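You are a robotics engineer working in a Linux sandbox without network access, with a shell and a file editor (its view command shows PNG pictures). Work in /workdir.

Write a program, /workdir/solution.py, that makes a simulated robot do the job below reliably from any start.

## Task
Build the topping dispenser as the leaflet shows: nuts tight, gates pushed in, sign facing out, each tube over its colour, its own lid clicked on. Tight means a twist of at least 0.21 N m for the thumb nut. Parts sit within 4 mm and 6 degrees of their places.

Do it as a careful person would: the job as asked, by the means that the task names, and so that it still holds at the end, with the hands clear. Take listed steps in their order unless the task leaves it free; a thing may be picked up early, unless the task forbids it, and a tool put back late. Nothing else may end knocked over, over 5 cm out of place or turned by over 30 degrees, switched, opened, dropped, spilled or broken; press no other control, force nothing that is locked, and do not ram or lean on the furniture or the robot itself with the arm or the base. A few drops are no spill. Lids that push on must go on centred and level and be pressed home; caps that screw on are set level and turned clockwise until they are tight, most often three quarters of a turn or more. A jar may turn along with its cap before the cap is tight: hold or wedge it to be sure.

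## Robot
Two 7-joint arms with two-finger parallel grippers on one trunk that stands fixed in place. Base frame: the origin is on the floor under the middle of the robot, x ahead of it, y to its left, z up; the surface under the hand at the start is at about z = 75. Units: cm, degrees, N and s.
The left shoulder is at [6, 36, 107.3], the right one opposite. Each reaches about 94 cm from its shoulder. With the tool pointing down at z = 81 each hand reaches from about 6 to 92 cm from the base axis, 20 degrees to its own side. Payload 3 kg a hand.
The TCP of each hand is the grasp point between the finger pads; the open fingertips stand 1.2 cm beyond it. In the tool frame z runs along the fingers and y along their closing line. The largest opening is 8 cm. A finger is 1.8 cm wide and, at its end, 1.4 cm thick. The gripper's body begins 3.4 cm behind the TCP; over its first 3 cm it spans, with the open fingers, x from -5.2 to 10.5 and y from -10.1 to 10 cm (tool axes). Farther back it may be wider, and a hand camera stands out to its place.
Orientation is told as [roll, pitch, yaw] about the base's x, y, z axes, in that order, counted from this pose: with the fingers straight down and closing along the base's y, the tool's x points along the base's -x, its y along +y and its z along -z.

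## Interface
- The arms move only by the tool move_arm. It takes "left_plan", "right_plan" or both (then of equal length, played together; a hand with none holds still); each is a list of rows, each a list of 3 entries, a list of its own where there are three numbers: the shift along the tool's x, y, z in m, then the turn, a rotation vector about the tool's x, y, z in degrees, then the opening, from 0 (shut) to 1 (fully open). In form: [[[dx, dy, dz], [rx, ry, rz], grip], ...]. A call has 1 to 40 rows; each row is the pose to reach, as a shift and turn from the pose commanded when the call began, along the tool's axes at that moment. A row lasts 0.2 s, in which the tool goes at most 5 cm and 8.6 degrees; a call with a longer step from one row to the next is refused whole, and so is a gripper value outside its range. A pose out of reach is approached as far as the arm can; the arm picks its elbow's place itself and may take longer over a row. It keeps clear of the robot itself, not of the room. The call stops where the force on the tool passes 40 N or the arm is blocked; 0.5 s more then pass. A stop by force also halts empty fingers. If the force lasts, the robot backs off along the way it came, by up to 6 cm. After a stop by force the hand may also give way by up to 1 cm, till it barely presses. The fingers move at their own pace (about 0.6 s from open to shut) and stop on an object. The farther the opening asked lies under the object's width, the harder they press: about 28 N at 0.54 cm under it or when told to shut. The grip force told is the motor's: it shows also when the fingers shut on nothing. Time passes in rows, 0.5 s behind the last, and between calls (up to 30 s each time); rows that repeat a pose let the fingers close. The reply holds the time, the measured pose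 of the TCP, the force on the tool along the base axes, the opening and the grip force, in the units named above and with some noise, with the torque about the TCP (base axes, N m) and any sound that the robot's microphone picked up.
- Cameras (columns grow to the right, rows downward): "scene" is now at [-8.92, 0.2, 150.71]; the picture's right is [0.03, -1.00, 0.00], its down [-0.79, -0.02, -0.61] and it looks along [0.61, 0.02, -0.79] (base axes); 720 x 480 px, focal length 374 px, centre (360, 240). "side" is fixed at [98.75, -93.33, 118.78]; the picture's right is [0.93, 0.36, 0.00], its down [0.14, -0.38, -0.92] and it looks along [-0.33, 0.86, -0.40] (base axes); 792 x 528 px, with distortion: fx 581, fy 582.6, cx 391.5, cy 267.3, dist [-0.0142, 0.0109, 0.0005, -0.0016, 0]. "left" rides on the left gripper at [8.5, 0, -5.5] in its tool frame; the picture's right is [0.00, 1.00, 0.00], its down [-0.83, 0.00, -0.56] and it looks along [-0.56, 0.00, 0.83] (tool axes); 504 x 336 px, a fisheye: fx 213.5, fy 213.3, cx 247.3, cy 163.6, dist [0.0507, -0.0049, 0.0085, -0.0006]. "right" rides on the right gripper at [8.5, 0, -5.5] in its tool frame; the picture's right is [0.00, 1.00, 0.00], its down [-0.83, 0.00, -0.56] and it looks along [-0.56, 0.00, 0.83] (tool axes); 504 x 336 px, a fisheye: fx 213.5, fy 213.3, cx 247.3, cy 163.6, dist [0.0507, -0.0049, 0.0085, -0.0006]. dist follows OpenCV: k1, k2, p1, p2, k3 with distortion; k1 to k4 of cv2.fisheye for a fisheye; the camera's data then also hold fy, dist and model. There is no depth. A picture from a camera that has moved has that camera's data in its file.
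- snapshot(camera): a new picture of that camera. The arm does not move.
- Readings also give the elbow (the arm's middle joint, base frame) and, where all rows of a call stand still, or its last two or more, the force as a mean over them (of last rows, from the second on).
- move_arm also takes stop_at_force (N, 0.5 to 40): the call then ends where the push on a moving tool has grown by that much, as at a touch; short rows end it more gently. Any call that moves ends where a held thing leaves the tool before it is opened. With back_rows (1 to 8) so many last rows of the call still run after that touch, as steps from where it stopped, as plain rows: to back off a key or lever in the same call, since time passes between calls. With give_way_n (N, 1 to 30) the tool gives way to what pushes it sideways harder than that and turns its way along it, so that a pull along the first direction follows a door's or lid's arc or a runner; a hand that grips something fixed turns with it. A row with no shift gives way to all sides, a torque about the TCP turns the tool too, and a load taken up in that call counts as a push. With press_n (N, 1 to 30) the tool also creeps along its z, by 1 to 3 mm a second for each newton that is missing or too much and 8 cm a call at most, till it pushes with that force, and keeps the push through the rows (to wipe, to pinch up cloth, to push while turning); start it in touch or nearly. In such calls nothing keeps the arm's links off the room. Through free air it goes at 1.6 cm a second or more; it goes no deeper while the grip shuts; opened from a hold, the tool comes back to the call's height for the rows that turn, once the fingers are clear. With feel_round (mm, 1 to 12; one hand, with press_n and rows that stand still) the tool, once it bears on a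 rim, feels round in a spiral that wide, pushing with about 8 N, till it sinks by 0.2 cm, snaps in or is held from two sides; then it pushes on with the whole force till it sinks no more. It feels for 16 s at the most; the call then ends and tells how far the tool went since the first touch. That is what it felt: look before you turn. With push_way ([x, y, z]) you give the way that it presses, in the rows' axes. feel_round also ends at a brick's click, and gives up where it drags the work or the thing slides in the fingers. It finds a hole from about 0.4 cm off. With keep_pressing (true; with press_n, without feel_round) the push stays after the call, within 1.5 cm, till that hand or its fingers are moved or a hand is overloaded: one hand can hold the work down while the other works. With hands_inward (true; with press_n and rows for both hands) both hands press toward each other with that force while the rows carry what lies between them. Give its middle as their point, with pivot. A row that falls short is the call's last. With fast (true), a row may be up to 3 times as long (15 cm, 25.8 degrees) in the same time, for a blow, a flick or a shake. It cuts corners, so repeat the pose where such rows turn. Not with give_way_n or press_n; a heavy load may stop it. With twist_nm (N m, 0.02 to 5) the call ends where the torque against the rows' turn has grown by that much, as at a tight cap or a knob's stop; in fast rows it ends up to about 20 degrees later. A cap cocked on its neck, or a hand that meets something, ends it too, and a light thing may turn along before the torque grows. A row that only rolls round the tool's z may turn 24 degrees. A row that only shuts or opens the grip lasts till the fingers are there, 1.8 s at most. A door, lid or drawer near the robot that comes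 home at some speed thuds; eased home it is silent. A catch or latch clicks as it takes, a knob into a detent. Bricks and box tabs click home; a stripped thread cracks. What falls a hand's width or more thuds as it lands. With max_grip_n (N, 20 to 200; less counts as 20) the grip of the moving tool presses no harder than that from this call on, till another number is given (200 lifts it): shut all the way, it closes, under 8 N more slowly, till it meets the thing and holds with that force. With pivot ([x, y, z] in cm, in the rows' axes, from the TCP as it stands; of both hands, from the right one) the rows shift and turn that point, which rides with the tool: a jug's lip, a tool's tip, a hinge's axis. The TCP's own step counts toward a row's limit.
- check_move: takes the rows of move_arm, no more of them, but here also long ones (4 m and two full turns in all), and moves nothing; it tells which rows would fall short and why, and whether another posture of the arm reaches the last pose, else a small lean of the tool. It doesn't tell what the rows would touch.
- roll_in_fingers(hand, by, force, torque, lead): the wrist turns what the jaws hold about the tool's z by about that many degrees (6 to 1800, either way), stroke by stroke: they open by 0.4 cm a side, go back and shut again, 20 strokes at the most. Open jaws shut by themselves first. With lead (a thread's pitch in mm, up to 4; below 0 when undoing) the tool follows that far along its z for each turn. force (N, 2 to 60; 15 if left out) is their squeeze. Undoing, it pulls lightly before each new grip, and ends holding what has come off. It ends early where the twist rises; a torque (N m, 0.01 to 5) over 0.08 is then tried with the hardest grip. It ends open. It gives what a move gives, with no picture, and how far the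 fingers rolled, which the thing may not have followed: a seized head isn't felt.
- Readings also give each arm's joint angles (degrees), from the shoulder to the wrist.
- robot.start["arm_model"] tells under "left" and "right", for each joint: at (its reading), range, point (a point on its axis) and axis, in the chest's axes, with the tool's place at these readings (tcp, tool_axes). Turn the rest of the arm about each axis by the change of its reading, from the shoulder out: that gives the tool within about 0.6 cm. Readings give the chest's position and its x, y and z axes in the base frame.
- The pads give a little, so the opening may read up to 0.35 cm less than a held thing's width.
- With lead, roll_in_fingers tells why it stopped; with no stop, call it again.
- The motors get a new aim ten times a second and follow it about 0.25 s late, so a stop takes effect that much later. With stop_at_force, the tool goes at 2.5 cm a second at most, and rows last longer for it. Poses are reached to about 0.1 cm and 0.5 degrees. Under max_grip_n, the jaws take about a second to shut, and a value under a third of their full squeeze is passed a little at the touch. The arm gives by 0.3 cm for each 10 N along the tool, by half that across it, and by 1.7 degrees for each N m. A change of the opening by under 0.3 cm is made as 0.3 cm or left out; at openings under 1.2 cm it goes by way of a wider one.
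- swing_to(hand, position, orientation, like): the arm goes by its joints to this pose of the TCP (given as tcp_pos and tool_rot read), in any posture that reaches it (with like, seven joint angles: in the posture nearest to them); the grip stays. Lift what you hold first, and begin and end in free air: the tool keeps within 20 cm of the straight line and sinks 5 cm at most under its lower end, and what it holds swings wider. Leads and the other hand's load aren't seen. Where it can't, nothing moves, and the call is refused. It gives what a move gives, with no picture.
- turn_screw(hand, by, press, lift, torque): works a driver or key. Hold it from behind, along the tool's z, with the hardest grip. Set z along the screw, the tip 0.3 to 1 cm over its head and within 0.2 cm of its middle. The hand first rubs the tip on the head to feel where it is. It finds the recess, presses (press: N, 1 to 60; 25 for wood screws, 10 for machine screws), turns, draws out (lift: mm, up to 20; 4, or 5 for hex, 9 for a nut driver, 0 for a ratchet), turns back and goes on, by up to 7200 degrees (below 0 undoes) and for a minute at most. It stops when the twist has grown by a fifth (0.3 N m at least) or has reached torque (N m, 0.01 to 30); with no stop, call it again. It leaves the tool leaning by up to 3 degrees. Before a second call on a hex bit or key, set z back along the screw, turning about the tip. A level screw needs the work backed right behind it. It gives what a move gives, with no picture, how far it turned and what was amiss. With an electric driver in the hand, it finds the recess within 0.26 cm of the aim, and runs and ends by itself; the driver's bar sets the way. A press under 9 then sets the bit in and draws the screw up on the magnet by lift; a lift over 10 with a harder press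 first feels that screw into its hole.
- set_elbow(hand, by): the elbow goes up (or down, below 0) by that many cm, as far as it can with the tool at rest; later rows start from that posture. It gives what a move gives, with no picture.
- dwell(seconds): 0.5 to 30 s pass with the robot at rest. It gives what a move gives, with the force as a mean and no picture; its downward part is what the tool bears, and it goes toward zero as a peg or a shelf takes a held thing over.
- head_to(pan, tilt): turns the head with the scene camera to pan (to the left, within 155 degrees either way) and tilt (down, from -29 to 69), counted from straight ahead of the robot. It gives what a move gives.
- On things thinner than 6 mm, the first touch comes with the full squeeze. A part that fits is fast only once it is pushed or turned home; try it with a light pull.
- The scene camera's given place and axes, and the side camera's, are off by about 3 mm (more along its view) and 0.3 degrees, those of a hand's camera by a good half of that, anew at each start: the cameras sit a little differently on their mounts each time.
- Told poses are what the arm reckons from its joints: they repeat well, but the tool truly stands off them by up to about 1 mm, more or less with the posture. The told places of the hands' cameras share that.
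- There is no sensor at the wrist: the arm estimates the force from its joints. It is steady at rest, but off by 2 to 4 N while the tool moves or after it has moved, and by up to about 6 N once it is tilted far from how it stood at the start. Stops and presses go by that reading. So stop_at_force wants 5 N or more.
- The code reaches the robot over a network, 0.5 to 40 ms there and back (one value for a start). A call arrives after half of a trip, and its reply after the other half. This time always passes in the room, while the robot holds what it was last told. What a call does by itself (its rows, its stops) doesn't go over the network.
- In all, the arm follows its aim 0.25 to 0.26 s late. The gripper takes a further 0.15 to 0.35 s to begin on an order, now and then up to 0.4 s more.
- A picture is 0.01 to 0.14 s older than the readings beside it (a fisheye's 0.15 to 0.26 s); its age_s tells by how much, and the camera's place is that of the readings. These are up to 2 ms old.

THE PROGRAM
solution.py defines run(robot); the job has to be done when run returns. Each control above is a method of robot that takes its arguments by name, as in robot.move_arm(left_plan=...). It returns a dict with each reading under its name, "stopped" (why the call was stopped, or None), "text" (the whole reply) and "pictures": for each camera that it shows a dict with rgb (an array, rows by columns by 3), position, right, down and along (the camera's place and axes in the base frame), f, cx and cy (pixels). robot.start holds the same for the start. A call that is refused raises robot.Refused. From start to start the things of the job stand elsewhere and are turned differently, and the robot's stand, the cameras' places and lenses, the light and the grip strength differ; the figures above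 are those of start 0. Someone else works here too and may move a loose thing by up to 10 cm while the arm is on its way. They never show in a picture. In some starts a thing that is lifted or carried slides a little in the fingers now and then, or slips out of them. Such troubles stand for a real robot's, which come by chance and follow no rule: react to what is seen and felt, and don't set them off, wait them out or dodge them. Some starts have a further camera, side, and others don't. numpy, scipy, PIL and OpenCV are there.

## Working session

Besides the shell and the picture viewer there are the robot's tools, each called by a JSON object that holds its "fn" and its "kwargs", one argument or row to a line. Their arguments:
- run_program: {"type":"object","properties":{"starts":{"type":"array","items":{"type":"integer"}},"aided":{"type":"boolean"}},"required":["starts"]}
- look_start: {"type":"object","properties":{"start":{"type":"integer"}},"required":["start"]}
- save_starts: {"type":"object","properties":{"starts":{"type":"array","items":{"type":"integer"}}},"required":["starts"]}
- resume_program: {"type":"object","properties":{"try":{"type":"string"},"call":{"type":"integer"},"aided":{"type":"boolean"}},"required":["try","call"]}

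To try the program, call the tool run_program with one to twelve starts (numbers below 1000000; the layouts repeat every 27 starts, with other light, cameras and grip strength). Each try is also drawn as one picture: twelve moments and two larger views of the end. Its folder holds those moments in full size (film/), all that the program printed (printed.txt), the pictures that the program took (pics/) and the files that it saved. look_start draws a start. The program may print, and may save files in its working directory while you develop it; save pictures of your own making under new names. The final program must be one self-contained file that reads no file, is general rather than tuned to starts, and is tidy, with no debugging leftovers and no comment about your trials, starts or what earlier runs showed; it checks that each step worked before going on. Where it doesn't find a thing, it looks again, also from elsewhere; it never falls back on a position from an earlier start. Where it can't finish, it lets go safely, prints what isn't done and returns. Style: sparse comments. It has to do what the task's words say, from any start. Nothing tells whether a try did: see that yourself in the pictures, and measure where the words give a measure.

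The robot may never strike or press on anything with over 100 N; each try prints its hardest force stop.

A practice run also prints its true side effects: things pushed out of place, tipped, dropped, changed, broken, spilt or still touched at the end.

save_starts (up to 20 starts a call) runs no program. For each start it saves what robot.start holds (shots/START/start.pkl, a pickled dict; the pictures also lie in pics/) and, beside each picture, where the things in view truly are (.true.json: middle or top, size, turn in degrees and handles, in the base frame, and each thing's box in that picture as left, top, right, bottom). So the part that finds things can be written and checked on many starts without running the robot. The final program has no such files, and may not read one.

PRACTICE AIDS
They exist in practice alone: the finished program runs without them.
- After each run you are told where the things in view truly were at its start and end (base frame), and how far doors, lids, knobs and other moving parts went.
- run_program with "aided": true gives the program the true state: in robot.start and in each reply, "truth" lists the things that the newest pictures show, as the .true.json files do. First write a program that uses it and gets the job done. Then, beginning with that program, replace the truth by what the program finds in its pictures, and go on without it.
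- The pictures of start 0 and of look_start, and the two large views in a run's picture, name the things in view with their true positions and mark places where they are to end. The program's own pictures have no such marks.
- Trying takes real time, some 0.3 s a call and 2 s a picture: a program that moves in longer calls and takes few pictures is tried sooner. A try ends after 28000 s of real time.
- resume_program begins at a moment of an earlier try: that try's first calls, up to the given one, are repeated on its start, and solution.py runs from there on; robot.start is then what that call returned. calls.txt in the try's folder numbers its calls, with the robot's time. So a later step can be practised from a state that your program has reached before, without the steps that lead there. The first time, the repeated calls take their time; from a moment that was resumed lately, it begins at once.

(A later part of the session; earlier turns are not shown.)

```bash
cd /workdir; grep -vE "move_arm" runs/033_start20/log.txt | sed -E 's/ +/ /g' | cut -c1-260 | tail -42
```

```text
[377 2s] start [ 0.04 -0.03 1.58] [ 0.1 13.2 1.2] [0.02 0.1 1.61] [ -0.7 -10.6 2.8] [('g sign', [66.5, 5.6, 79.5], 1, [78.2, 80.8])]
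[380 6s] 1.45 [0.04 0.01 1.45] [-0.5 14.4 -0.5] [-0.05 -0.07 1.45] [ -0.2 -11.1 2.2] [('g sign', [66.6, 5.6, 79.4], 1, [78.1, 80.7])]
[383 10s] 1.30 [-0.04 -0.06 1.31] [-0.5 10.5 -1.3] [0.07 0.01 1.29] [-0.7 -9.2 2.4] [('g sign', [66.5, 5.6, 79.3], 1, [78.0, 80.6])]
[386 17s] 1.15 [0.01 0.07 1.19] [ 0.5 12.1 -0.1] [-0.04 0.01 1.18] [-1. -8.8 2.5] [('g sign', [66.5, 5.6, 79.1], 1, [77.8, 80.4])]
[389 27s] 1.00 [0.03 0.01 0.96] [-1.6 14.5 -0.2] [-0.05 0.04 0.98] [ -1.3 -11.4 2.3] [('g sign', [66.5, 5.6, 78.9], 1, [77.6, 80.2])]
[392 37s] 0.85 [-0.07 -0.01 0.84] [-1.6 13.8 -0.6] [0.01 0. 0.86] [ -0.8 -10.3 2.4] [('g sign', [66.5, 5.6, 78.8], 0, [77.5, 80.1])]
[395 47s] 0.70 [ 0.06 -0.01 0.69] [-2.2 12.9 -1.1] [0.03 0. 0.67] [ -1.8 -10.6 1.5] [('g sign', [66.5, 5.6, 78.6], 0, [77.3, 79.9])]
[398 57s] 0.55 [0.01 0.01 0.52] [-1.3 14.1 -0.3] [ 0.01 -0.01 0.56] [ -2.3 -10.7 1.7] [('g sign', [66.5, 5.6, 78.5], 0, [77.2, 79.8])]
[401 67s] 0.40 [ 0.02 -0.01 0.41] [-0.4 13.5 2.5] [-0. -0.03 0.38] [ -2.5 -10.9 1.9] [('g sign', [66.5, 5.6, 78.3], 0, [77.0, 79.6])]
[404 78s] 0.25 [ 0. -0.02 0.25] [-1.1 13.5 0.4] [-0.11 0.03 0.28] [ -0.6 -10.7 2. ] [('g sign', [66.5, 5.6, 78.2], 0, [76.8, 79.5])]
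[407 88s] 0.10 [0.03 0.01 0.09] [ 1.3 14.2 2. ] [ 0.07 -0.02 0.1 ] [ -3.9 -11.7 1.8] [('g sign', [66.5, 5.6, 78.0], 0, [76.7, 79.4])]
[410 94s] -0.05 [-0.09 -0.01 -0.03] [ 0.7 12.7 -1.1] [ 0.02 -0.01 -0.06] [ -1.8 -10.3 1.3] [('g sign', [66.5, 5.6, 77.9], 0, [76.6, 79.2])]
[413 105s] -0.20 [-0.08 -0.01 -0.05] [-2.8 13.1 2.8] [ 0.03 0.02 -0.07] [ -1.4 -11.3 2.1] [('g sign', [66.5, 5.6, 77.9], 0, [76.6, 79.2])]
[416 116s] open [ 0.38 0.04 -0.19] [ 0.5 -2.9 2.2] [-0.4 0.11 -0.14] [0.1 4. 2.8] [('g sign', [66.4, 5.6, 77.9], 0, [76.6, 79.2])]
[416 116s] end; cpu 1.43
```

```bash
cd /workdir && ls && wc -l src/*
```

```text
benches
build.py
dev
pics
runs
shots
solution.py
src
start0
view
   275 src/10_geometry.py
   174 src/20_parts.py
   269 src/30_view.py
   172 src/40_find.py
    89 src/45_bench.py
   326 src/50_arm.py
   325 src/60_plan.py
   393 src/70_handle.py
   229 src/90_run.py
  2252 total
```

```bash
cd /workdir && cat src/90_run*
```

```text
# ---------------------------------------------------------------- the leaflet's steps

ATTEMPTS = 3


class Builder(Worker):
    def __init__(self, robot):
        super().__init__(robot)
        self.fitted, self.holder_home = {}, None

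    def survey(self):
        tour = self.tour()
        for hand, views in tour.items():
            align_with_fingertips(views)
            hand.mount = inverse(views[0].tool) @ views[0].pose
            hand.grey = np.median([view.grey for view in views], axis=0)
            for view in views:
                view.grey = hand.grey
        views = sum(tour.values(), [])
        bench = Bench(views)
        bench.things += bench.search(LARGE + SMALL, views, bench.things)
        self.bench = self.rig.bench = bench
        self.planner = Planner(self.rig)
        holder = bench.the(HOLDER)
        bench.things.append(Thing(SIGN, holder.pose @ IN_HOLDER, parent=holder))
        for hand, own in tour.items():
            own += self.look_round(hand, bench.the(STAND).centre + (0, 10 * hand.side, 0))
        views = sum(tour.values(), [])
        for thing in bench.every(*LARGE, *SMALL):
            self.refit(thing, views)
        calibrate(list(tour.values()), bench.things)
        for hand, own in tour.items():
            log("mount", difference(np.eye(4), inverse(hand.mount) @ inverse(own[0].tool) @ own[0].pose), len(own))  #DEV
            hand.mount = inverse(own[0].tool) @ own[0].pose
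        tubes = sorted(bench.every(TUBE), key=lambda tube: pinkness(tube, views, bench.things))
        for tube, flavour in zip(tubes, ("green", "brown", "pink")):
            tube.flavour = flavour

    def draw_post(self, side, course, goal):
        """Slides the stand over the table by one of its posts."""
        rig, stand = self.rig, self.bench.the(STAND)
        for _ in range(3):
            poses = course(stand.pose, side, goal)
            if np.linalg.norm(post_of(poses[-1], side) - post_of(stand.pose, side)) < 0.5:
                return
            hand, path = self.planner.post_grip(poses, side)
            if not hand or self.planner.in_the_way(poses, 0.5):
                return
            rig.make_ready(hand)
            rig.travel(hand, raised(path[0], 9), FULLY_OPEN)
            if self.confirm(stand, hand):
                rig.set_jaws(hand, 4)
                if rig.move(hand, path[0], 0.5, stop_at_force=8) and apart(hand.pose, path[0])[0] > 0.5:
                    raise Trouble("the fingers met something beside the post")
                rig.set_jaws(hand, 0)
                log("  draw", course.__name__, hand.name, P(stand.pose), P(poses[-1]), hand.gap)  #DEV
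                if abs(hand.gap - POST_WIDTH) < 0.5:
                    rig.play({hand: path + path[-1:]})
                    self.bench.relocate(stand, poses[-1])
                rig.set_jaws(hand, 4)
                rig.move(hand, raised(hand.pose, 6), 1)
                return self.measure_stand(hand)

    def place_stand(self):
        """Brings the stand to where both hands will reach its front, clearing its way first."""
        stand, planner = self.bench.the(STAND), self.planner
        for _ in range(5):
            if planner.stand_slack(stand.pose) > 0.8 and planner.roomy(stand.pose, 0.5):
                return
            side, goal, poses, blocking = planner.stand_move()
            log(" stand", P(stand.pose), side, P(goal), [thing.kind.name for thing in blocking])  #DEV
            for thing in blocking:
                self.clear_away(thing, [Thing(STAND, pose) for pose in poses[::-3]])
            self.draw_post(side, towed, goal)
            self.draw_post(-side, swung, goal)
        raise Trouble("the stand doesn't come within reach")

    def read_sign(self, sign, holder):
        """Measures where the sign stands and which way it faces."""
        views = self.look_round(self.nearer_hand(sign.centre), sign.centre)
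        if not self.refit(holder, views):
            self.find_again(holder)
        blockers = self.bench.blockers(sign)
        labels = [colourfulness(holder.pose @ turn(z=yaw) @ IN_HOLDER, views, blockers) for yaw in (0, 180)]
        log("  labels", labels)  #DEV
        if labels[1] > labels[0]:
            self.bench.relocate(holder, holder.pose @ turn(z=180))

    def clamp_sign(self, sign, stand):
        """Takes the sign between both hands, as one hand round it would not fit under the bridge."""
        rig, wide = self.rig, self.planner.sign_team(stand.pose, 1)
        for hand in rig.hands:
            rig.park(hand)
        for hand in rig.hands:
            rig.travel(hand, raised(sign.pose @ wide[hand], 4), FULLY_OPEN)
        if not self.refit(sign, [rig.look(hand) for hand in rig.hands], FIXED):
            raise Trouble("the sign isn't where it was")
        if rig.carry(wide, between(raised(sign.pose, 4), sign.pose, 0.4, 5), stop_at_force=8):
            raise Trouble("the fingers met something beside the sign")
        slack = self.squeeze(wide, sign)
        for wider in (0.5, 0.2, 0, -0.1, -0.2):
            team = self.planner.sign_team(stand.pose, wider)
            rig.carry(team, [sign.pose] * 3)
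            log("  squeeze", wider, self.squeeze(team, sign) - slack, [hand.gap for hand in team])  #DEV
            if wider <= 0 and self.squeeze(team, sign) - slack > 6:
                return team
        rig.carry(wide, [sign.pose] * 2)
        raise Trouble("the sign isn't between the fingers")

    def squeeze(self, team, sign):
        return np.mean([np.sign(offset[0, 3]) * hand.reading("contact_force") @ sign.pose[:3, 0]
                        for hand, offset in team.items()])

    def lower_sign(self, team, sign, goal):
        """Carries the sign to a slot and tries round its mouth till it goes in."""
        rig = self.rig
        path = rig.route(team, raised(sign.pose, 2), raised(goal, 3), sign)
        if path is None:
            return False
        rig.carry(team, between(sign.pose, raised(sign.pose, 2), 0.4, 5) + path)
        sign.pose = path[-1]  #DEV
        [rig.look(hand) for hand in team]  #DEV
        for x, y, yaw in sorted(itertools.product((0, 1, -1), repeat=3), key=np.count_nonzero):
            aim = goal @ shift(0.14 * x, 0.14 * y) @ turn(z=0.7 * yaw)
            rig.carry(team, [raised(aim, 1.6)] * 3)
            rig.carry(team, between(raised(aim, 1.6), aim, 0.12, 5), stop_at_force=5)
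            short = max(hand.pose[2, 3] - (aim @ offset)[2, 3] for hand, offset in team.items())
            sign.pose = raised(aim, short)
            log("  sign", x, y, yaw, short, self.squeeze(team, sign), [hand.reading("contact_force") for hand in team])  #DEV
            if short < 0.4:
                return True
        return False

    def fit_sign(self):
        rig, planner = self.rig, self.planner
        sign, holder, stand = map(self.bench.the, (SIGN, HOLDER, STAND))
        self.measure_stand(*rig.hands)
        self.read_sign(sign, holder)
        if not planner.sign_in_reach(sign, sign.pose, 0.4):
            self.holder_home = holder.pose if self.holder_home is None else self.holder_home
            self.relay(holder, lambda: planner.holder_move(holder, sign))
            self.read_sign(sign, holder)
        team = self.clamp_sign(sign, stand)
        fitted = self.lower_sign(team, sign, stand.pose @ IN_CLIPS)
        if not fitted:
            self.lower_sign(team, sign, holder.pose @ IN_HOLDER)
        wide = planner.sign_team(stand.pose, 1)
        rig.carry(wide, [sign.pose] * 3 + between(sign.pose, sign.pose @ shift(0, -0.5, 5), 0.7, 5))
        views = [rig.look(hand) for hand in team]
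        if not fitted:
            raise Trouble("the sign doesn't go into its clips")
        sign.pose, sign.parent = stand.pose @ IN_CLIPS, stand
        seen = examine(SIGN, sign.pose, views, self.bench.others(sign), ASKEW, reach=15, starts=100)
        log("  seated", difference(sign.pose, seen.pose), seen.score)  #DEV

    def return_holder(self):
        holder, planner = self.bench.the(HOLDER), self.planner
        if self.holder_home is not None:
            self.relay(holder, lambda: planner.grasp(planner.site(holder), planner.site(holder, self.holder_home)))

    def fit(self, kind, place, parent, offset, depth, **options):
        parent = self.bench.the(STAND) if parent is STAND else self.fitted[parent]
        loose = [thing for thing in self.bench.every(kind)
                 if not thing.parent and thing.flavour in (None, FLAVOURS[place + 1])]
        self.rig.heard = ""
        self.fitted[kind, place] = self.install(loose, Seat(parent, shift(*offset), depth, **options))

    def steps(self):
        def step(kind, *arguments, **options):
            return kind.name, partial(self.fit, kind, *arguments, **options)

        yield "finding the parts", self.survey
        yield "stand", self.place_stand
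        yield step(TRAY, 0, STAND, (0, ROW_Y, BASE_TOP), 0.4)
        for k in COLUMNS:
            yield step(CUP, k, (TRAY, 0), (k * PITCH, 0, TRAY_FLOOR), 0.5)
        yield step(BRIDGE, 0, STAND, (0, ROW_Y, POST_TOP), 2.3)
        for k in SIDES:
            yield step(NUT, k, (BRIDGE, 0), (k * POST_X, 0, 1.2), 1.1, stiff=1.1)
            yield "tightening it", lambda k=k: self.tighten(self.fitted[NUT, k])
        for k in COLUMNS:
            yield step(VALVE, k, (BRIDGE, 0), (k * PITCH, 0, -1), 2.2)
        for k in COLUMNS:
            yield step(GATE, k, (VALVE, k), (0, -0.65, 2.72), 5.03, axis=(0, 1, 0), gripping=True)
        for k in COLUMNS:
            yield step(TUBE, k, (VALVE, k), (0, 0, 4.04), 1.46)
        for k, lid in zip(COLUMNS, LIDS):
            yield step(lid, 0, (TUBE, k), (0, 0, 8.4), 0.8, stiff=0.15)
            yield "clicking it on", lambda lid=lid: self.click(self.fitted[lid, 0])
        yield "sign", self.fit_sign
        yield "putting the sign's holder back", self.return_holder

    def persist(self, step):
        for hand in self.rig.hands:
            hand.failures.clear()
        for attempt in range(ATTEMPTS):
            try:
                if attempt and self.bench:
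                    self.recover()
                return step()
            except Trouble as trouble:
                log("TROUBLE", trouble)  #DEV
                if attempt == ATTEMPTS - 1:
                    raise

    def withdraw(self):
        for hand in self.rig.hands:
            with contextlib.suppress(Trouble):
                if hand.load:
                    self.put_down(hand, self.planner.parking(hand))
                self.rig.park(hand)

    def build(self):
        steps = list(self.steps())
        for number, (name, step) in enumerate(steps):
            if skip(self, name): continue  #DEV
            try:
                self.persist(step)
            except Trouble as trouble:
                print(f"Stopped, because {trouble}. Not done: {', '.join(name for name, _ in steps[number:])}.")
                break
        if self.bench:
            self.withdraw()


def run(robot):
    Builder(robot).build()
```

```bash
cd /workdir && cat src/70_handle*
```

```text
# ---------------------------------------------------------------- handling parts

SURVEY = [(x, pitch, ys) for x, pitch in ((70, 0), (60, 15), (41, 20)) for ys in ((38, -12), (12, -38))]
NUT_TORQUE, NUT_LEAD = 0.3, 1.25
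IN_HAND = (0.1, 0.03, 0, 0, 0, 0)
SUNK = (0, 0.03, 0.3, 0, 4, 0)
SLID = (0.3, 0.03, 0.3, 1, 4, 0.5)
IN_PLACE = (0.12, 0.12, 0, 0, 0, 1)
FIXED = (0.001, 0.001, 0, 0, 0, 0)
IN_SLOT = (0.2, 0.2, 0, 0, 0, 1)
ASKEW = (0.3, 0.3, 0.2, 3, 3, 3)


class Worker:
    """Looks at parts, takes them, puts them down and fits them."""

    def __init__(self, robot):
        self.rig = Rig(robot)
        self.bench = self.planner = None

    def tour(self, height=107):
        """Takes pictures of the whole table with both hands, from above everything."""
        rig, views = self.rig, {hand: [] for hand in self.rig.hands}
        for hand in rig.hands:
            hand.opening = FULLY_OPEN
        rig.play({hand: between(hand.pose, raised(hand.pose, 108 - hand.pose[2, 3]), 3, 7) for hand in rig.hands})
        for x, pitch, ys in SURVEY:
            goals = {hand: pointing_down((x, y, height), 0, pitch) for hand, y in zip(rig.hands, ys)}
            rig.play({hand: between(hand.pose, goal, 3.5, 7) + [goal] for hand, goal in goals.items()})
            for hand in rig.hands:
                views[hand].append(rig.look(hand))
        return views

    def refit(self, thing, views, sigma=ON_TABLE, least=POSSIBLE):
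        """Refines a thing's pose, but not its height, and tells whether it was seen where it is expected."""
        seen = examine(thing.kind, thing.pose, views, self.bench.others(thing), sigma, reach=15, starts=100)
        log("  refit", thing.kind.name, P(seen.pose), difference(thing.pose, seen.pose), seen.score)  #DEV
        if seen.score < least:
            return False
        self.bench.relocate(thing, seen.pose)
        thing.score = seen.score
        return True

    def look_round(self, hand, point):
        """Views of a point from some sides."""
        views = []
        self.rig.make_ready(hand)
        for yaw in (0, -70, 70):
            out = unit((point - hand.shoulder) * (1, 1, 0))
            heading = np.degrees(np.arctan2(out[1], out[0])) + yaw
            for back, pitch, height in itertools.product((0, 6, -8, 12, -16, 20), (0, 20), (20, 33)):
                pose = pointing_down((*(point - back * out)[:2], TABLE_Z + height), heading, pitch)
                own = hand.balls(pose, FULLY_OPEN)
                if (hand.slack(pose) > 1 and self.rig.rooms(own, [self.bench.wall, *self.bench.things]).min() > 2
                        and self.rig.route(hand.alone, hand.pose, pose)):
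                    self.rig.travel(hand, pose, FULLY_OPEN)
                    views.append(self.rig.look(hand))
                    break
        return views

    def nearer_hand(self, point):
        return self.rig.hands[int(point[1] < 0)]

    def find_again(self, thing):
        """Searches for a thing from round its last place, then from all over the table, and looks closely at it."""
        bench, views = self.bench, []
        known = bench.others(thing, *bench.riders(thing))

        def search_near(centre, reach):
            views.extend(self.look_round(self.nearer_hand(centre), centre))
            reach += thing.kind.shape.radius
            return bench.search([thing.kind], views, known, (centre[:2] - reach, centre[:2] + reach))

        found = search_near(thing.centre, 25)
        if not found or found[0].score < SURE:
            for hand in self.rig.hands:
                self.rig.park(hand)
            views += sum(self.tour().values(), [])
            found = bench.search([thing.kind], views, known)
        if found and np.linalg.norm(found[0].centre - thing.centre) > 12:
            found = search_near(found[0].centre, 5)
        log("  found again", thing.kind.name, [(P(each.pose), round(each.score, 2)) for each in found])  #DEV
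        if not found:
            raise Trouble(f"the {thing.kind.name} can't be found")
        bench.relocate(thing, found[0].pose)

    def measure_stand(self, *hands):
        stand = self.bench.the(STAND)
        views = [view for hand in hands for view in self.look_round(hand, stand.centre)]
        if not self.refit(stand, views, least=SEEN):
            self.find_again(stand)
        for bridge in self.bench.every(BRIDGE):
            if bridge.parent:
                self.refit(bridge, views, IN_PLACE)

    def confirm(self, thing, hand):
        """Looks at a thing from where the hand is. Tells whether it is still about where it was."""
        before, view = thing.pose, self.rig.look(hand)
        for other in self.bench.others(thing):
            if other.kind in SMALL and not other.parent and np.linalg.norm(other.centre - thing.centre) < 13:
                self.refit(other, [view], least=SURE)
        if not self.refit(thing, [view], least=SEEN):
            self.find_again(thing)
            return False
        distance, angle = apart(before, thing.pose)
        return distance < 0.8 and (angle < 6 or not thing.kind.period)

    def take(self, thing, plan):
        """Takes a thing by the grasp that plan() gives, following it if it has been moved."""
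        rig = self.rig
        for _ in range(8):
            grasp = plan()
            if grasp is None:
                raise Trouble(f"there is no way to take the {thing.kind.name}")
            hand, tool = grasp.hand, thing.pose @ grasp.take
            log(" take", thing.kind.name, P(thing.pose), hand.name, grasp.grip, "lean %.0f" % lean_of(tool), grasp.cost)  #DEV
            tips = over_table(hand.balls(tool, grasp.grip.width)) + TABLE_Z
            hover = thing.surface()[:, 2].max() + 2.2 - tips
            rig.make_ready(hand)
            above, end = raised(tool, max(hover + 5, TABLE_Z + 12 - tips)), grasp.goal @ inverse(grasp.hold)
            there = rig.route(hand.alone, hand.pose, above)
            onward = there and rig.route(hand.alone, above, raised(end, 6), thing, grasp.hold)
            if not onward or not rig.safe(hand, [*there, *between(above, tool, 3, 7), above, *onward, end], 0.2):
                log("  no way", bool(there), bool(onward))  #DEV
                hand.failures.append(tool)
                continue
            rig.play({hand: there})
            rig.set_jaws(hand, FULLY_OPEN)
            if self.confirm(thing, hand):
                rig.move(hand, raised(thing.pose @ grasp.take, hover), 1.5)
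                if self.confirm(thing, hand):
                    break
        else:
            raise Trouble(f"the {thing.kind.name} can't be made out")
        tool = thing.pose @ grasp.take
        rig.set_jaws(hand, grasp.grip.width + grasp.grip.play)
        rig.move(hand, raised(tool, hover - 1.5))
        if rig.move(hand, tool, 0.35, stop_at_force=6) and apart(hand.pose, tool)[0] > 0.25:
            hand.failures.append(tool)
            raise Trouble(f"the fingers met something over the {thing.kind.name}")
        rig.settle_at(hand, tool)
        rig.set_jaws(hand, 0, GENTLE if thing.kind in SMALL else FIRM)
        log("  gripped", hand.gap, hand.reading("grasp_force"), hand.reading("contact_force"), difference(tool, hand.pose))  #DEV
        if not -min(0.5, 0.8 * grasp.grip.width) < hand.gap - grasp.grip.width < 0.3:
            rig.set_jaws(hand, max(hand.gap + 0.6, grasp.grip.width + grasp.grip.play))
            raise Trouble(f"the {thing.kind.name} wasn't gripped well")
        miss = difference(np.eye(4), inverse(hand.pose) @ tool) * (1, 0, 1, 0, 1, 0)
        hand.load, hand.hold, hand.grip = thing, nudged(np.eye(4), miss) @ grasp.hold, grasp.grip
        rig.move(hand, raised(tool, 2), 0.6)
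        return grasp

    def check_hold(self, hand, view):
        """Measures how the load lies in the fingers."""
        options = []
        for sigma, reach, doubt in ((IN_HAND, 6, 0), (SUNK, 24, 0.1), (SLID, 24, 0.17)):
            hold, score = fit(hand.load.kind.shape, hand.hold, [view.in_tool_frame()], sigma, (), reach,
                              inverse(hand.hold)[:3, 3], 12 * reach)
            options.append((score - (doubt or min(apart(hand.hold, hold)[0] ** 2 * 4, 0.12)), hold))
        hold = max(options, key=lambda option: option[0])[1]
        log("  hold", difference(hand.hold, options[0][1])[:2], options[0][0], *([] if hold is options[0][1] else [x for s, h in options[1:] for x in ("SLID", difference(hand.hold, h), s)]), "gap", hand.gap)  #DEV
        hand.hold, hand.load.pose = hold, hand.pose @ hold

    def release(self, hand):
        hand.load = None
        self.rig.set_jaws(hand, hand.gap + 0.2 + min(hand.grip.play, 1))
        self.rig.move(hand, raised(hand.pose, 4), 0.8)

    def put_down(self, hand, goal):
        rig, thing = self.rig, hand.load
        rig.travel(hand, raised(goal @ inverse(hand.hold), 3))
        self.check_hold(hand, rig.look(hand))
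        tool = goal @ inverse(hand.hold)
        if not rig.move(hand, raised(tool, 0.4), 0.4, stop_at_force=6):
            rig.move(hand, raised(tool, -0.1), 0.15, stop_at_force=6)
        if hand.pose[2, 3] > tool[2, 3] + 0.8:
            raise Trouble(f"something is in the way under the {thing.kind.name}")
        self.release(hand)
        if tilt_of(goal) < 40:
            goal = shift(*goal[:2, 3], TABLE_Z) @ turn(z=yaw_of(goal))
        self.bench.relocate(thing, goal)

    def relay(self, thing, plan):
        grasp = self.take(thing, plan)
        self.put_down(grasp.hand, grasp.goal)

    def clear_away(self, thing, reserved):
        self.make_room(thing, reserved)
        self.relay(thing, lambda: self.planner.stopover(thing, reserved=reserved))

    def make_room(self, thing, reserved=()):
        reserved = [*reserved, Thing(ELBOW_ROOM, shift(*thing.centre))]
        for other in self.planner.crowders(thing):
            self.relay(other, lambda: self.planner.stopover(other, reserved=reserved))

    def aim(self, hand, seat):
        """Brings the load to the mouth of its seat, looking at both on the way."""
        rig, parent, views = self.rig, seat.parent, []
        for go, height in ((rig.travel, 6), (rig.move, 1.5)):
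            go(hand, raised(seat.pose(seat.depth + 1.5) @ inverse(hand.hold), height))
            views.append(rig.look(hand))
            self.check_hold(hand, views[-1])
            if (views[-1].sees(parent.surface(100), self.bench.blockers(parent)).mean() > 0.25
                    and not self.refit(parent, views, FIXED if parent.kind is STAND else IN_PLACE, FAINT)):
                raise Trouble(f"the {parent.kind.name} isn't where it was")
        rig.move(hand, seat.pose(seat.depth + 0.8) @ inverse(hand.hold), 0.5, max_grip_n=FIRM)
        rig.settle_at(hand, seat.pose(seat.depth + 0.4) @ inverse(hand.hold),
                      apply(hand.hold, hand.load.kind.leads), seat.way)

    def shortfall(self, hand, seat):
        return (seat.pose() - hand.load.pose)[:3, 3] @ seat.way

    def slide_in(self, hand, seat):
        """Lowers the load into its seat, feeling round where it catches and pushing where it is tight, and lets go."""
        rig, home, mouth = self.rig, seat.stiff + 0.2, seat.depth - 0.22
        for _ in range(3):
            self.aim(hand, seat)
            rig.move(hand, seat.pose(-0.3) @ inverse(hand.hold), 0.15, stop_at_force=7)
            log("  short", self.shortfall(hand, seat))  #DEV
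            if self.shortfall(hand, seat) > max(home, mouth):
                before = hand.pose  #DEV
                rig.play({hand: [hand.pose] * 3}, press_n=12, feel_round=3,
                         push_way=(seat.way @ hand.pose[:3, :3]).tolist())
                log("  felt", self.shortfall(hand, seat), difference(np.eye(4), inverse(before) @ hand.pose))  #DEV
            if home < self.shortfall(hand, seat) < mouth:
                rig.move(hand, seat.pose(-1) @ inverse(hand.hold), 0.15, stop_at_force=22)
                log("  pushed", self.shortfall(hand, seat))  #DEV
            short = self.shortfall(hand, seat)
            if short < home:
                return self.release(hand)
            rig.move(hand, shift(*seat.way * (short - seat.depth - 1.5)) @ hand.pose, 0.4)
        raise Trouble(f"the {hand.load.kind.name} doesn't go home")

    @contextlib.contextmanager
    def held_down(self, hand, seat):
        """Has the other hand hold the stand down, as it would tip under a push from the front."""
        rig, helper = self.rig, self.rig.other(hand)
        start, end = [seat.pose(short) @ inverse(hand.hold) for short in (seat.depth + 1.5, -0.5)]
        rig.travel(hand, raised(start, 6))
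        rig.set_jaws(helper, BRACE_GAP)
        tool = self.planner.brace(helper, [raised(start, 6), start, *between(start, end, 3.6, 5), raised(end, 4)])
        rig.travel(helper, raised(tool, 2))
        rig.settle_at(helper, raised(tool, 0.4))
        rig.play({helper: [raised(tool, 0.4)] * 8}, press_n=25, keep_pressing=True, push_way=(-tool[2, :3]).tolist())
        log("  braced", difference(tool, helper.pose), helper.reading("contact_force"))  #DEV
        try:
            yield
        finally:
            rig.move(helper, raised(tool, 2.5), 0.4)

    def shove(self, hand, seat):
        """Pushes the load home in short steps that each correct its line, and eases off again."""
        commanded = hand.pose
        for short in spread(-0.5, self.shortfall(hand, seat), 0.5)[-2::-1]:
            goal = seat.pose(short) @ inverse(hand.hold)
            commanded = commanded @ inverse(hand.pose) @ goal
            if self.rig.move(hand, goal, 0.13, stop_at_force=25):
                commanded = hand.pose
                break
            log("  shove", short, difference(np.eye(4), inverse(seat.pose(short)) @ hand.load.pose)[:4], hand.reading("contact_force"), self.rig.other(hand).reading("contact_force"))  #DEV
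            if hand.reading("contact_force") @ seat.way < -30:
                break
        eased = seat.pose(max(self.shortfall(hand, seat) + 0.2, -0.2)) @ inverse(hand.hold)
        self.rig.move(hand, hand.pose @ inverse(commanded) @ eased, 0.3)

    def push_in(self, hand, seat):
        """Pushes the load into a slot that grips it and lets go. Takes hold again while it is seen to stick out."""
        rig, thing = self.rig, hand.load
        with self.held_down(hand, seat):
            self.aim(hand, seat)
            for _ in range(3):
                self.shove(hand, seat)
                if self.shortfall(hand, seat) > seat.depth - 1.5:
                    rig.move(hand, seat.pose(seat.depth + 1.5) @ inverse(hand.hold), 0.2)
                    raise Trouble(f"the {thing.kind.name} has missed its slot")
                self.release(hand)
                short = self.sticking_out(thing, seat, rig.look(hand))
                if short < 0.3:
                    return
                tool = seat.pose(short) @ inverse(hand.hold)
                rig.play({hand: between(hand.pose, raised(tool, 4), 1, 5) + between(raised(tool, 4), tool, 0.5, 5)})
                rig.set_jaws(hand, 0)
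                hand.load, thing.pose = thing, hand.pose @ hand.hold
            self.release(hand)

    def sticking_out(self, thing, seat, view):
        self.refit(seat.parent, [view], IN_PLACE, SURE)
        seen = max((examine(thing.kind, seat.pose(short), [view], self.bench.others(thing), IN_SLOT, reach=9, starts=30)
                    for short in np.arange(0, seat.depth, 0.5)), key=lambda each: each.score)
        log("  sticks out", difference(np.eye(4), inverse(seat.pose()) @ seen.pose), seen.score)  #DEV
        return (seat.pose() - seen.pose)[:3, 3] @ seat.way if seen.score > SEEN else 0

    def come_over(self, point, opening):
        """Brings the handier hand over a point, pointing down, with its last joint in the middle of its range."""
        tool = pointing_down(point)
        hand = max(self.rig.hands, key=lambda each: 10 * min(each.slack(tool), 4) + each.side * point[1]
                   - apart(each.pose, tool)[0] / 3)
        tool = tool @ turn(z=hand.side * (hand.posture(tool)[0][6] + 45))
        self.rig.make_ready(hand)
        self.rig.travel(hand, raised(tool, 3), opening)
        return hand, tool

    def roll(self, hand, angle):
        """Rolls a nut for a while. Gives how far, and whether it is tight."""
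        rig = self.rig
        reply = rig.call("roll_in_fingers", hand=hand.name, by=angle, force=20, lead=np.sign(angle) * NUT_LEAD,
                         torque=NUT_TORQUE if angle > 0 else 3 * NUT_TORQUE)
        hand.opening = hand.gap
        rig.move(hand, hand.pose @ turn(z=hand.side * np.clip(hand.reading("joint angles")[6] + 45, -90, 90)))
        rig.call("set_elbow", hand=hand.name, by=15)
        return float(reply["fingers rolled"]), "torque asked for" in (reply["stopped"] or "")

    def tighten(self, nut):
        rig = self.rig
        hand, tool = self.come_over(apply(nut.pose, (0, 0, 2.65)), 4.6)
        rig.settle_at(hand, tool)
        tight = any(self.roll(hand, 1800)[1] for _ in range(5))
        rig.move(hand, raised(hand.pose, 9), 1.5)
        rig.straighten(hand, tool[:3, 3] + 9 * UP)
        self.measure_stand(hand)
        if not tight:
            raise Trouble("the thumb nut doesn't get tight")
        log("  nut top", self.touch(apply(nut.pose, (np.sign(apply(inverse(nut.parent.pose), nut.centre)[0]) * 0, 0, 1.77)), 6))  #DEV

    def touch(self, point, force):
        """Presses down at a point with the shut fingers. Gives how far over it they stop."""
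        rig = self.rig
        hand, tool = self.come_over(point + FINGERTIP * UP, 0)
        rig.settle_at(hand, raised(tool, 1.5))
        rig.move(hand, raised(tool, -2.3), 0.1, stop_at_force=force)
        height = hand.pose[2, 3] - tool[2, 3]
        rig.move(hand, raised(tool, 3), 0.5)
        return height

    def click(self, lid):
        for force in (28, 37):
            height = self.touch(apply(lid.pose, (0, 0, 1.4)), force)
            log("  pressed", height, self.rig.heard)  #DEV
            if "snap" in self.rig.heard:
                break
        if height > (0.35 if "snap" in self.rig.heard else 0.15):
            raise Trouble(f"the {lid.kind.name} doesn't click on")

    def install(self, things, seat):
        """Fits the handiest of some like parts and returns it."""
        planner = self.planner

        def direct(thing):
            return planner.grasp(planner.site(thing), planner.target(thing, seat))

        grasps = {thing: direct(thing) for thing in things}
        thing = min(things, key=lambda each: grasps[each].cost if grasps[each] else np.inf)
        if not grasps[thing]:
            self.make_room(thing)
            for _ in range(4):
                if not direct(thing):
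                    self.relay(thing, lambda: planner.stopover(thing, planner.target(thing, seat)))
        hand = self.take(thing, lambda: direct(thing)).hand
        (self.push_in if seat.gripping else self.slide_in)(hand, seat)
        thing.pose = seat.pose()
        if not self.in_place(thing, hand, seat.stiff):
            self.rig.lost.append(thing)
            raise Trouble(f"the {thing.kind.name} isn't in its place")
        thing.parent = seat.parent
        return thing

    def in_place(self, thing, hand, proud=0.0):
        """Whether a part is seen where it belongs, from where the hand is or else from round it."""
        for look in (lambda: [self.rig.look(hand)], lambda: self.look_round(hand, thing.centre)):
            seen = examine(thing.kind, raised(thing.pose, proud / 2), look(), self.bench.others(thing), ASKEW,
                           reach=15, starts=100)
            distance, angle = apart(raised(thing.pose, proud / 2), seen.pose)
            log("  seated", difference(thing.pose, seen.pose), seen.score)  #DEV
            if seen.score > POSSIBLE and distance < 0.5 + proud / 2 and angle < 8:
                return True
        return False

    def recover(self):
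        """Puts down what the hands still hold after a trouble, and looks for what has got lost or moved."""
        rig = self.rig
        for hand in rig.hands:
            if hand.load:
                self.put_down(hand, self.planner.parking(hand))
            elif hand.opening < FULLY_OPEN:
                rig.set_jaws(hand, hand.gap + (hand.opening == 0))
                rig.move(hand, raised(hand.pose, 4), 1)
        for thing in rig.lost:
            self.bench.relocate(thing, raised(thing.pose, TABLE_Z - thing.surface()[:, 2].min()))
        self.measure_stand(self.nearer_hand(self.bench.the(STAND).centre))
        while rig.lost:
            self.find_again(rig.lost[-1])
            rig.lost.pop()
```

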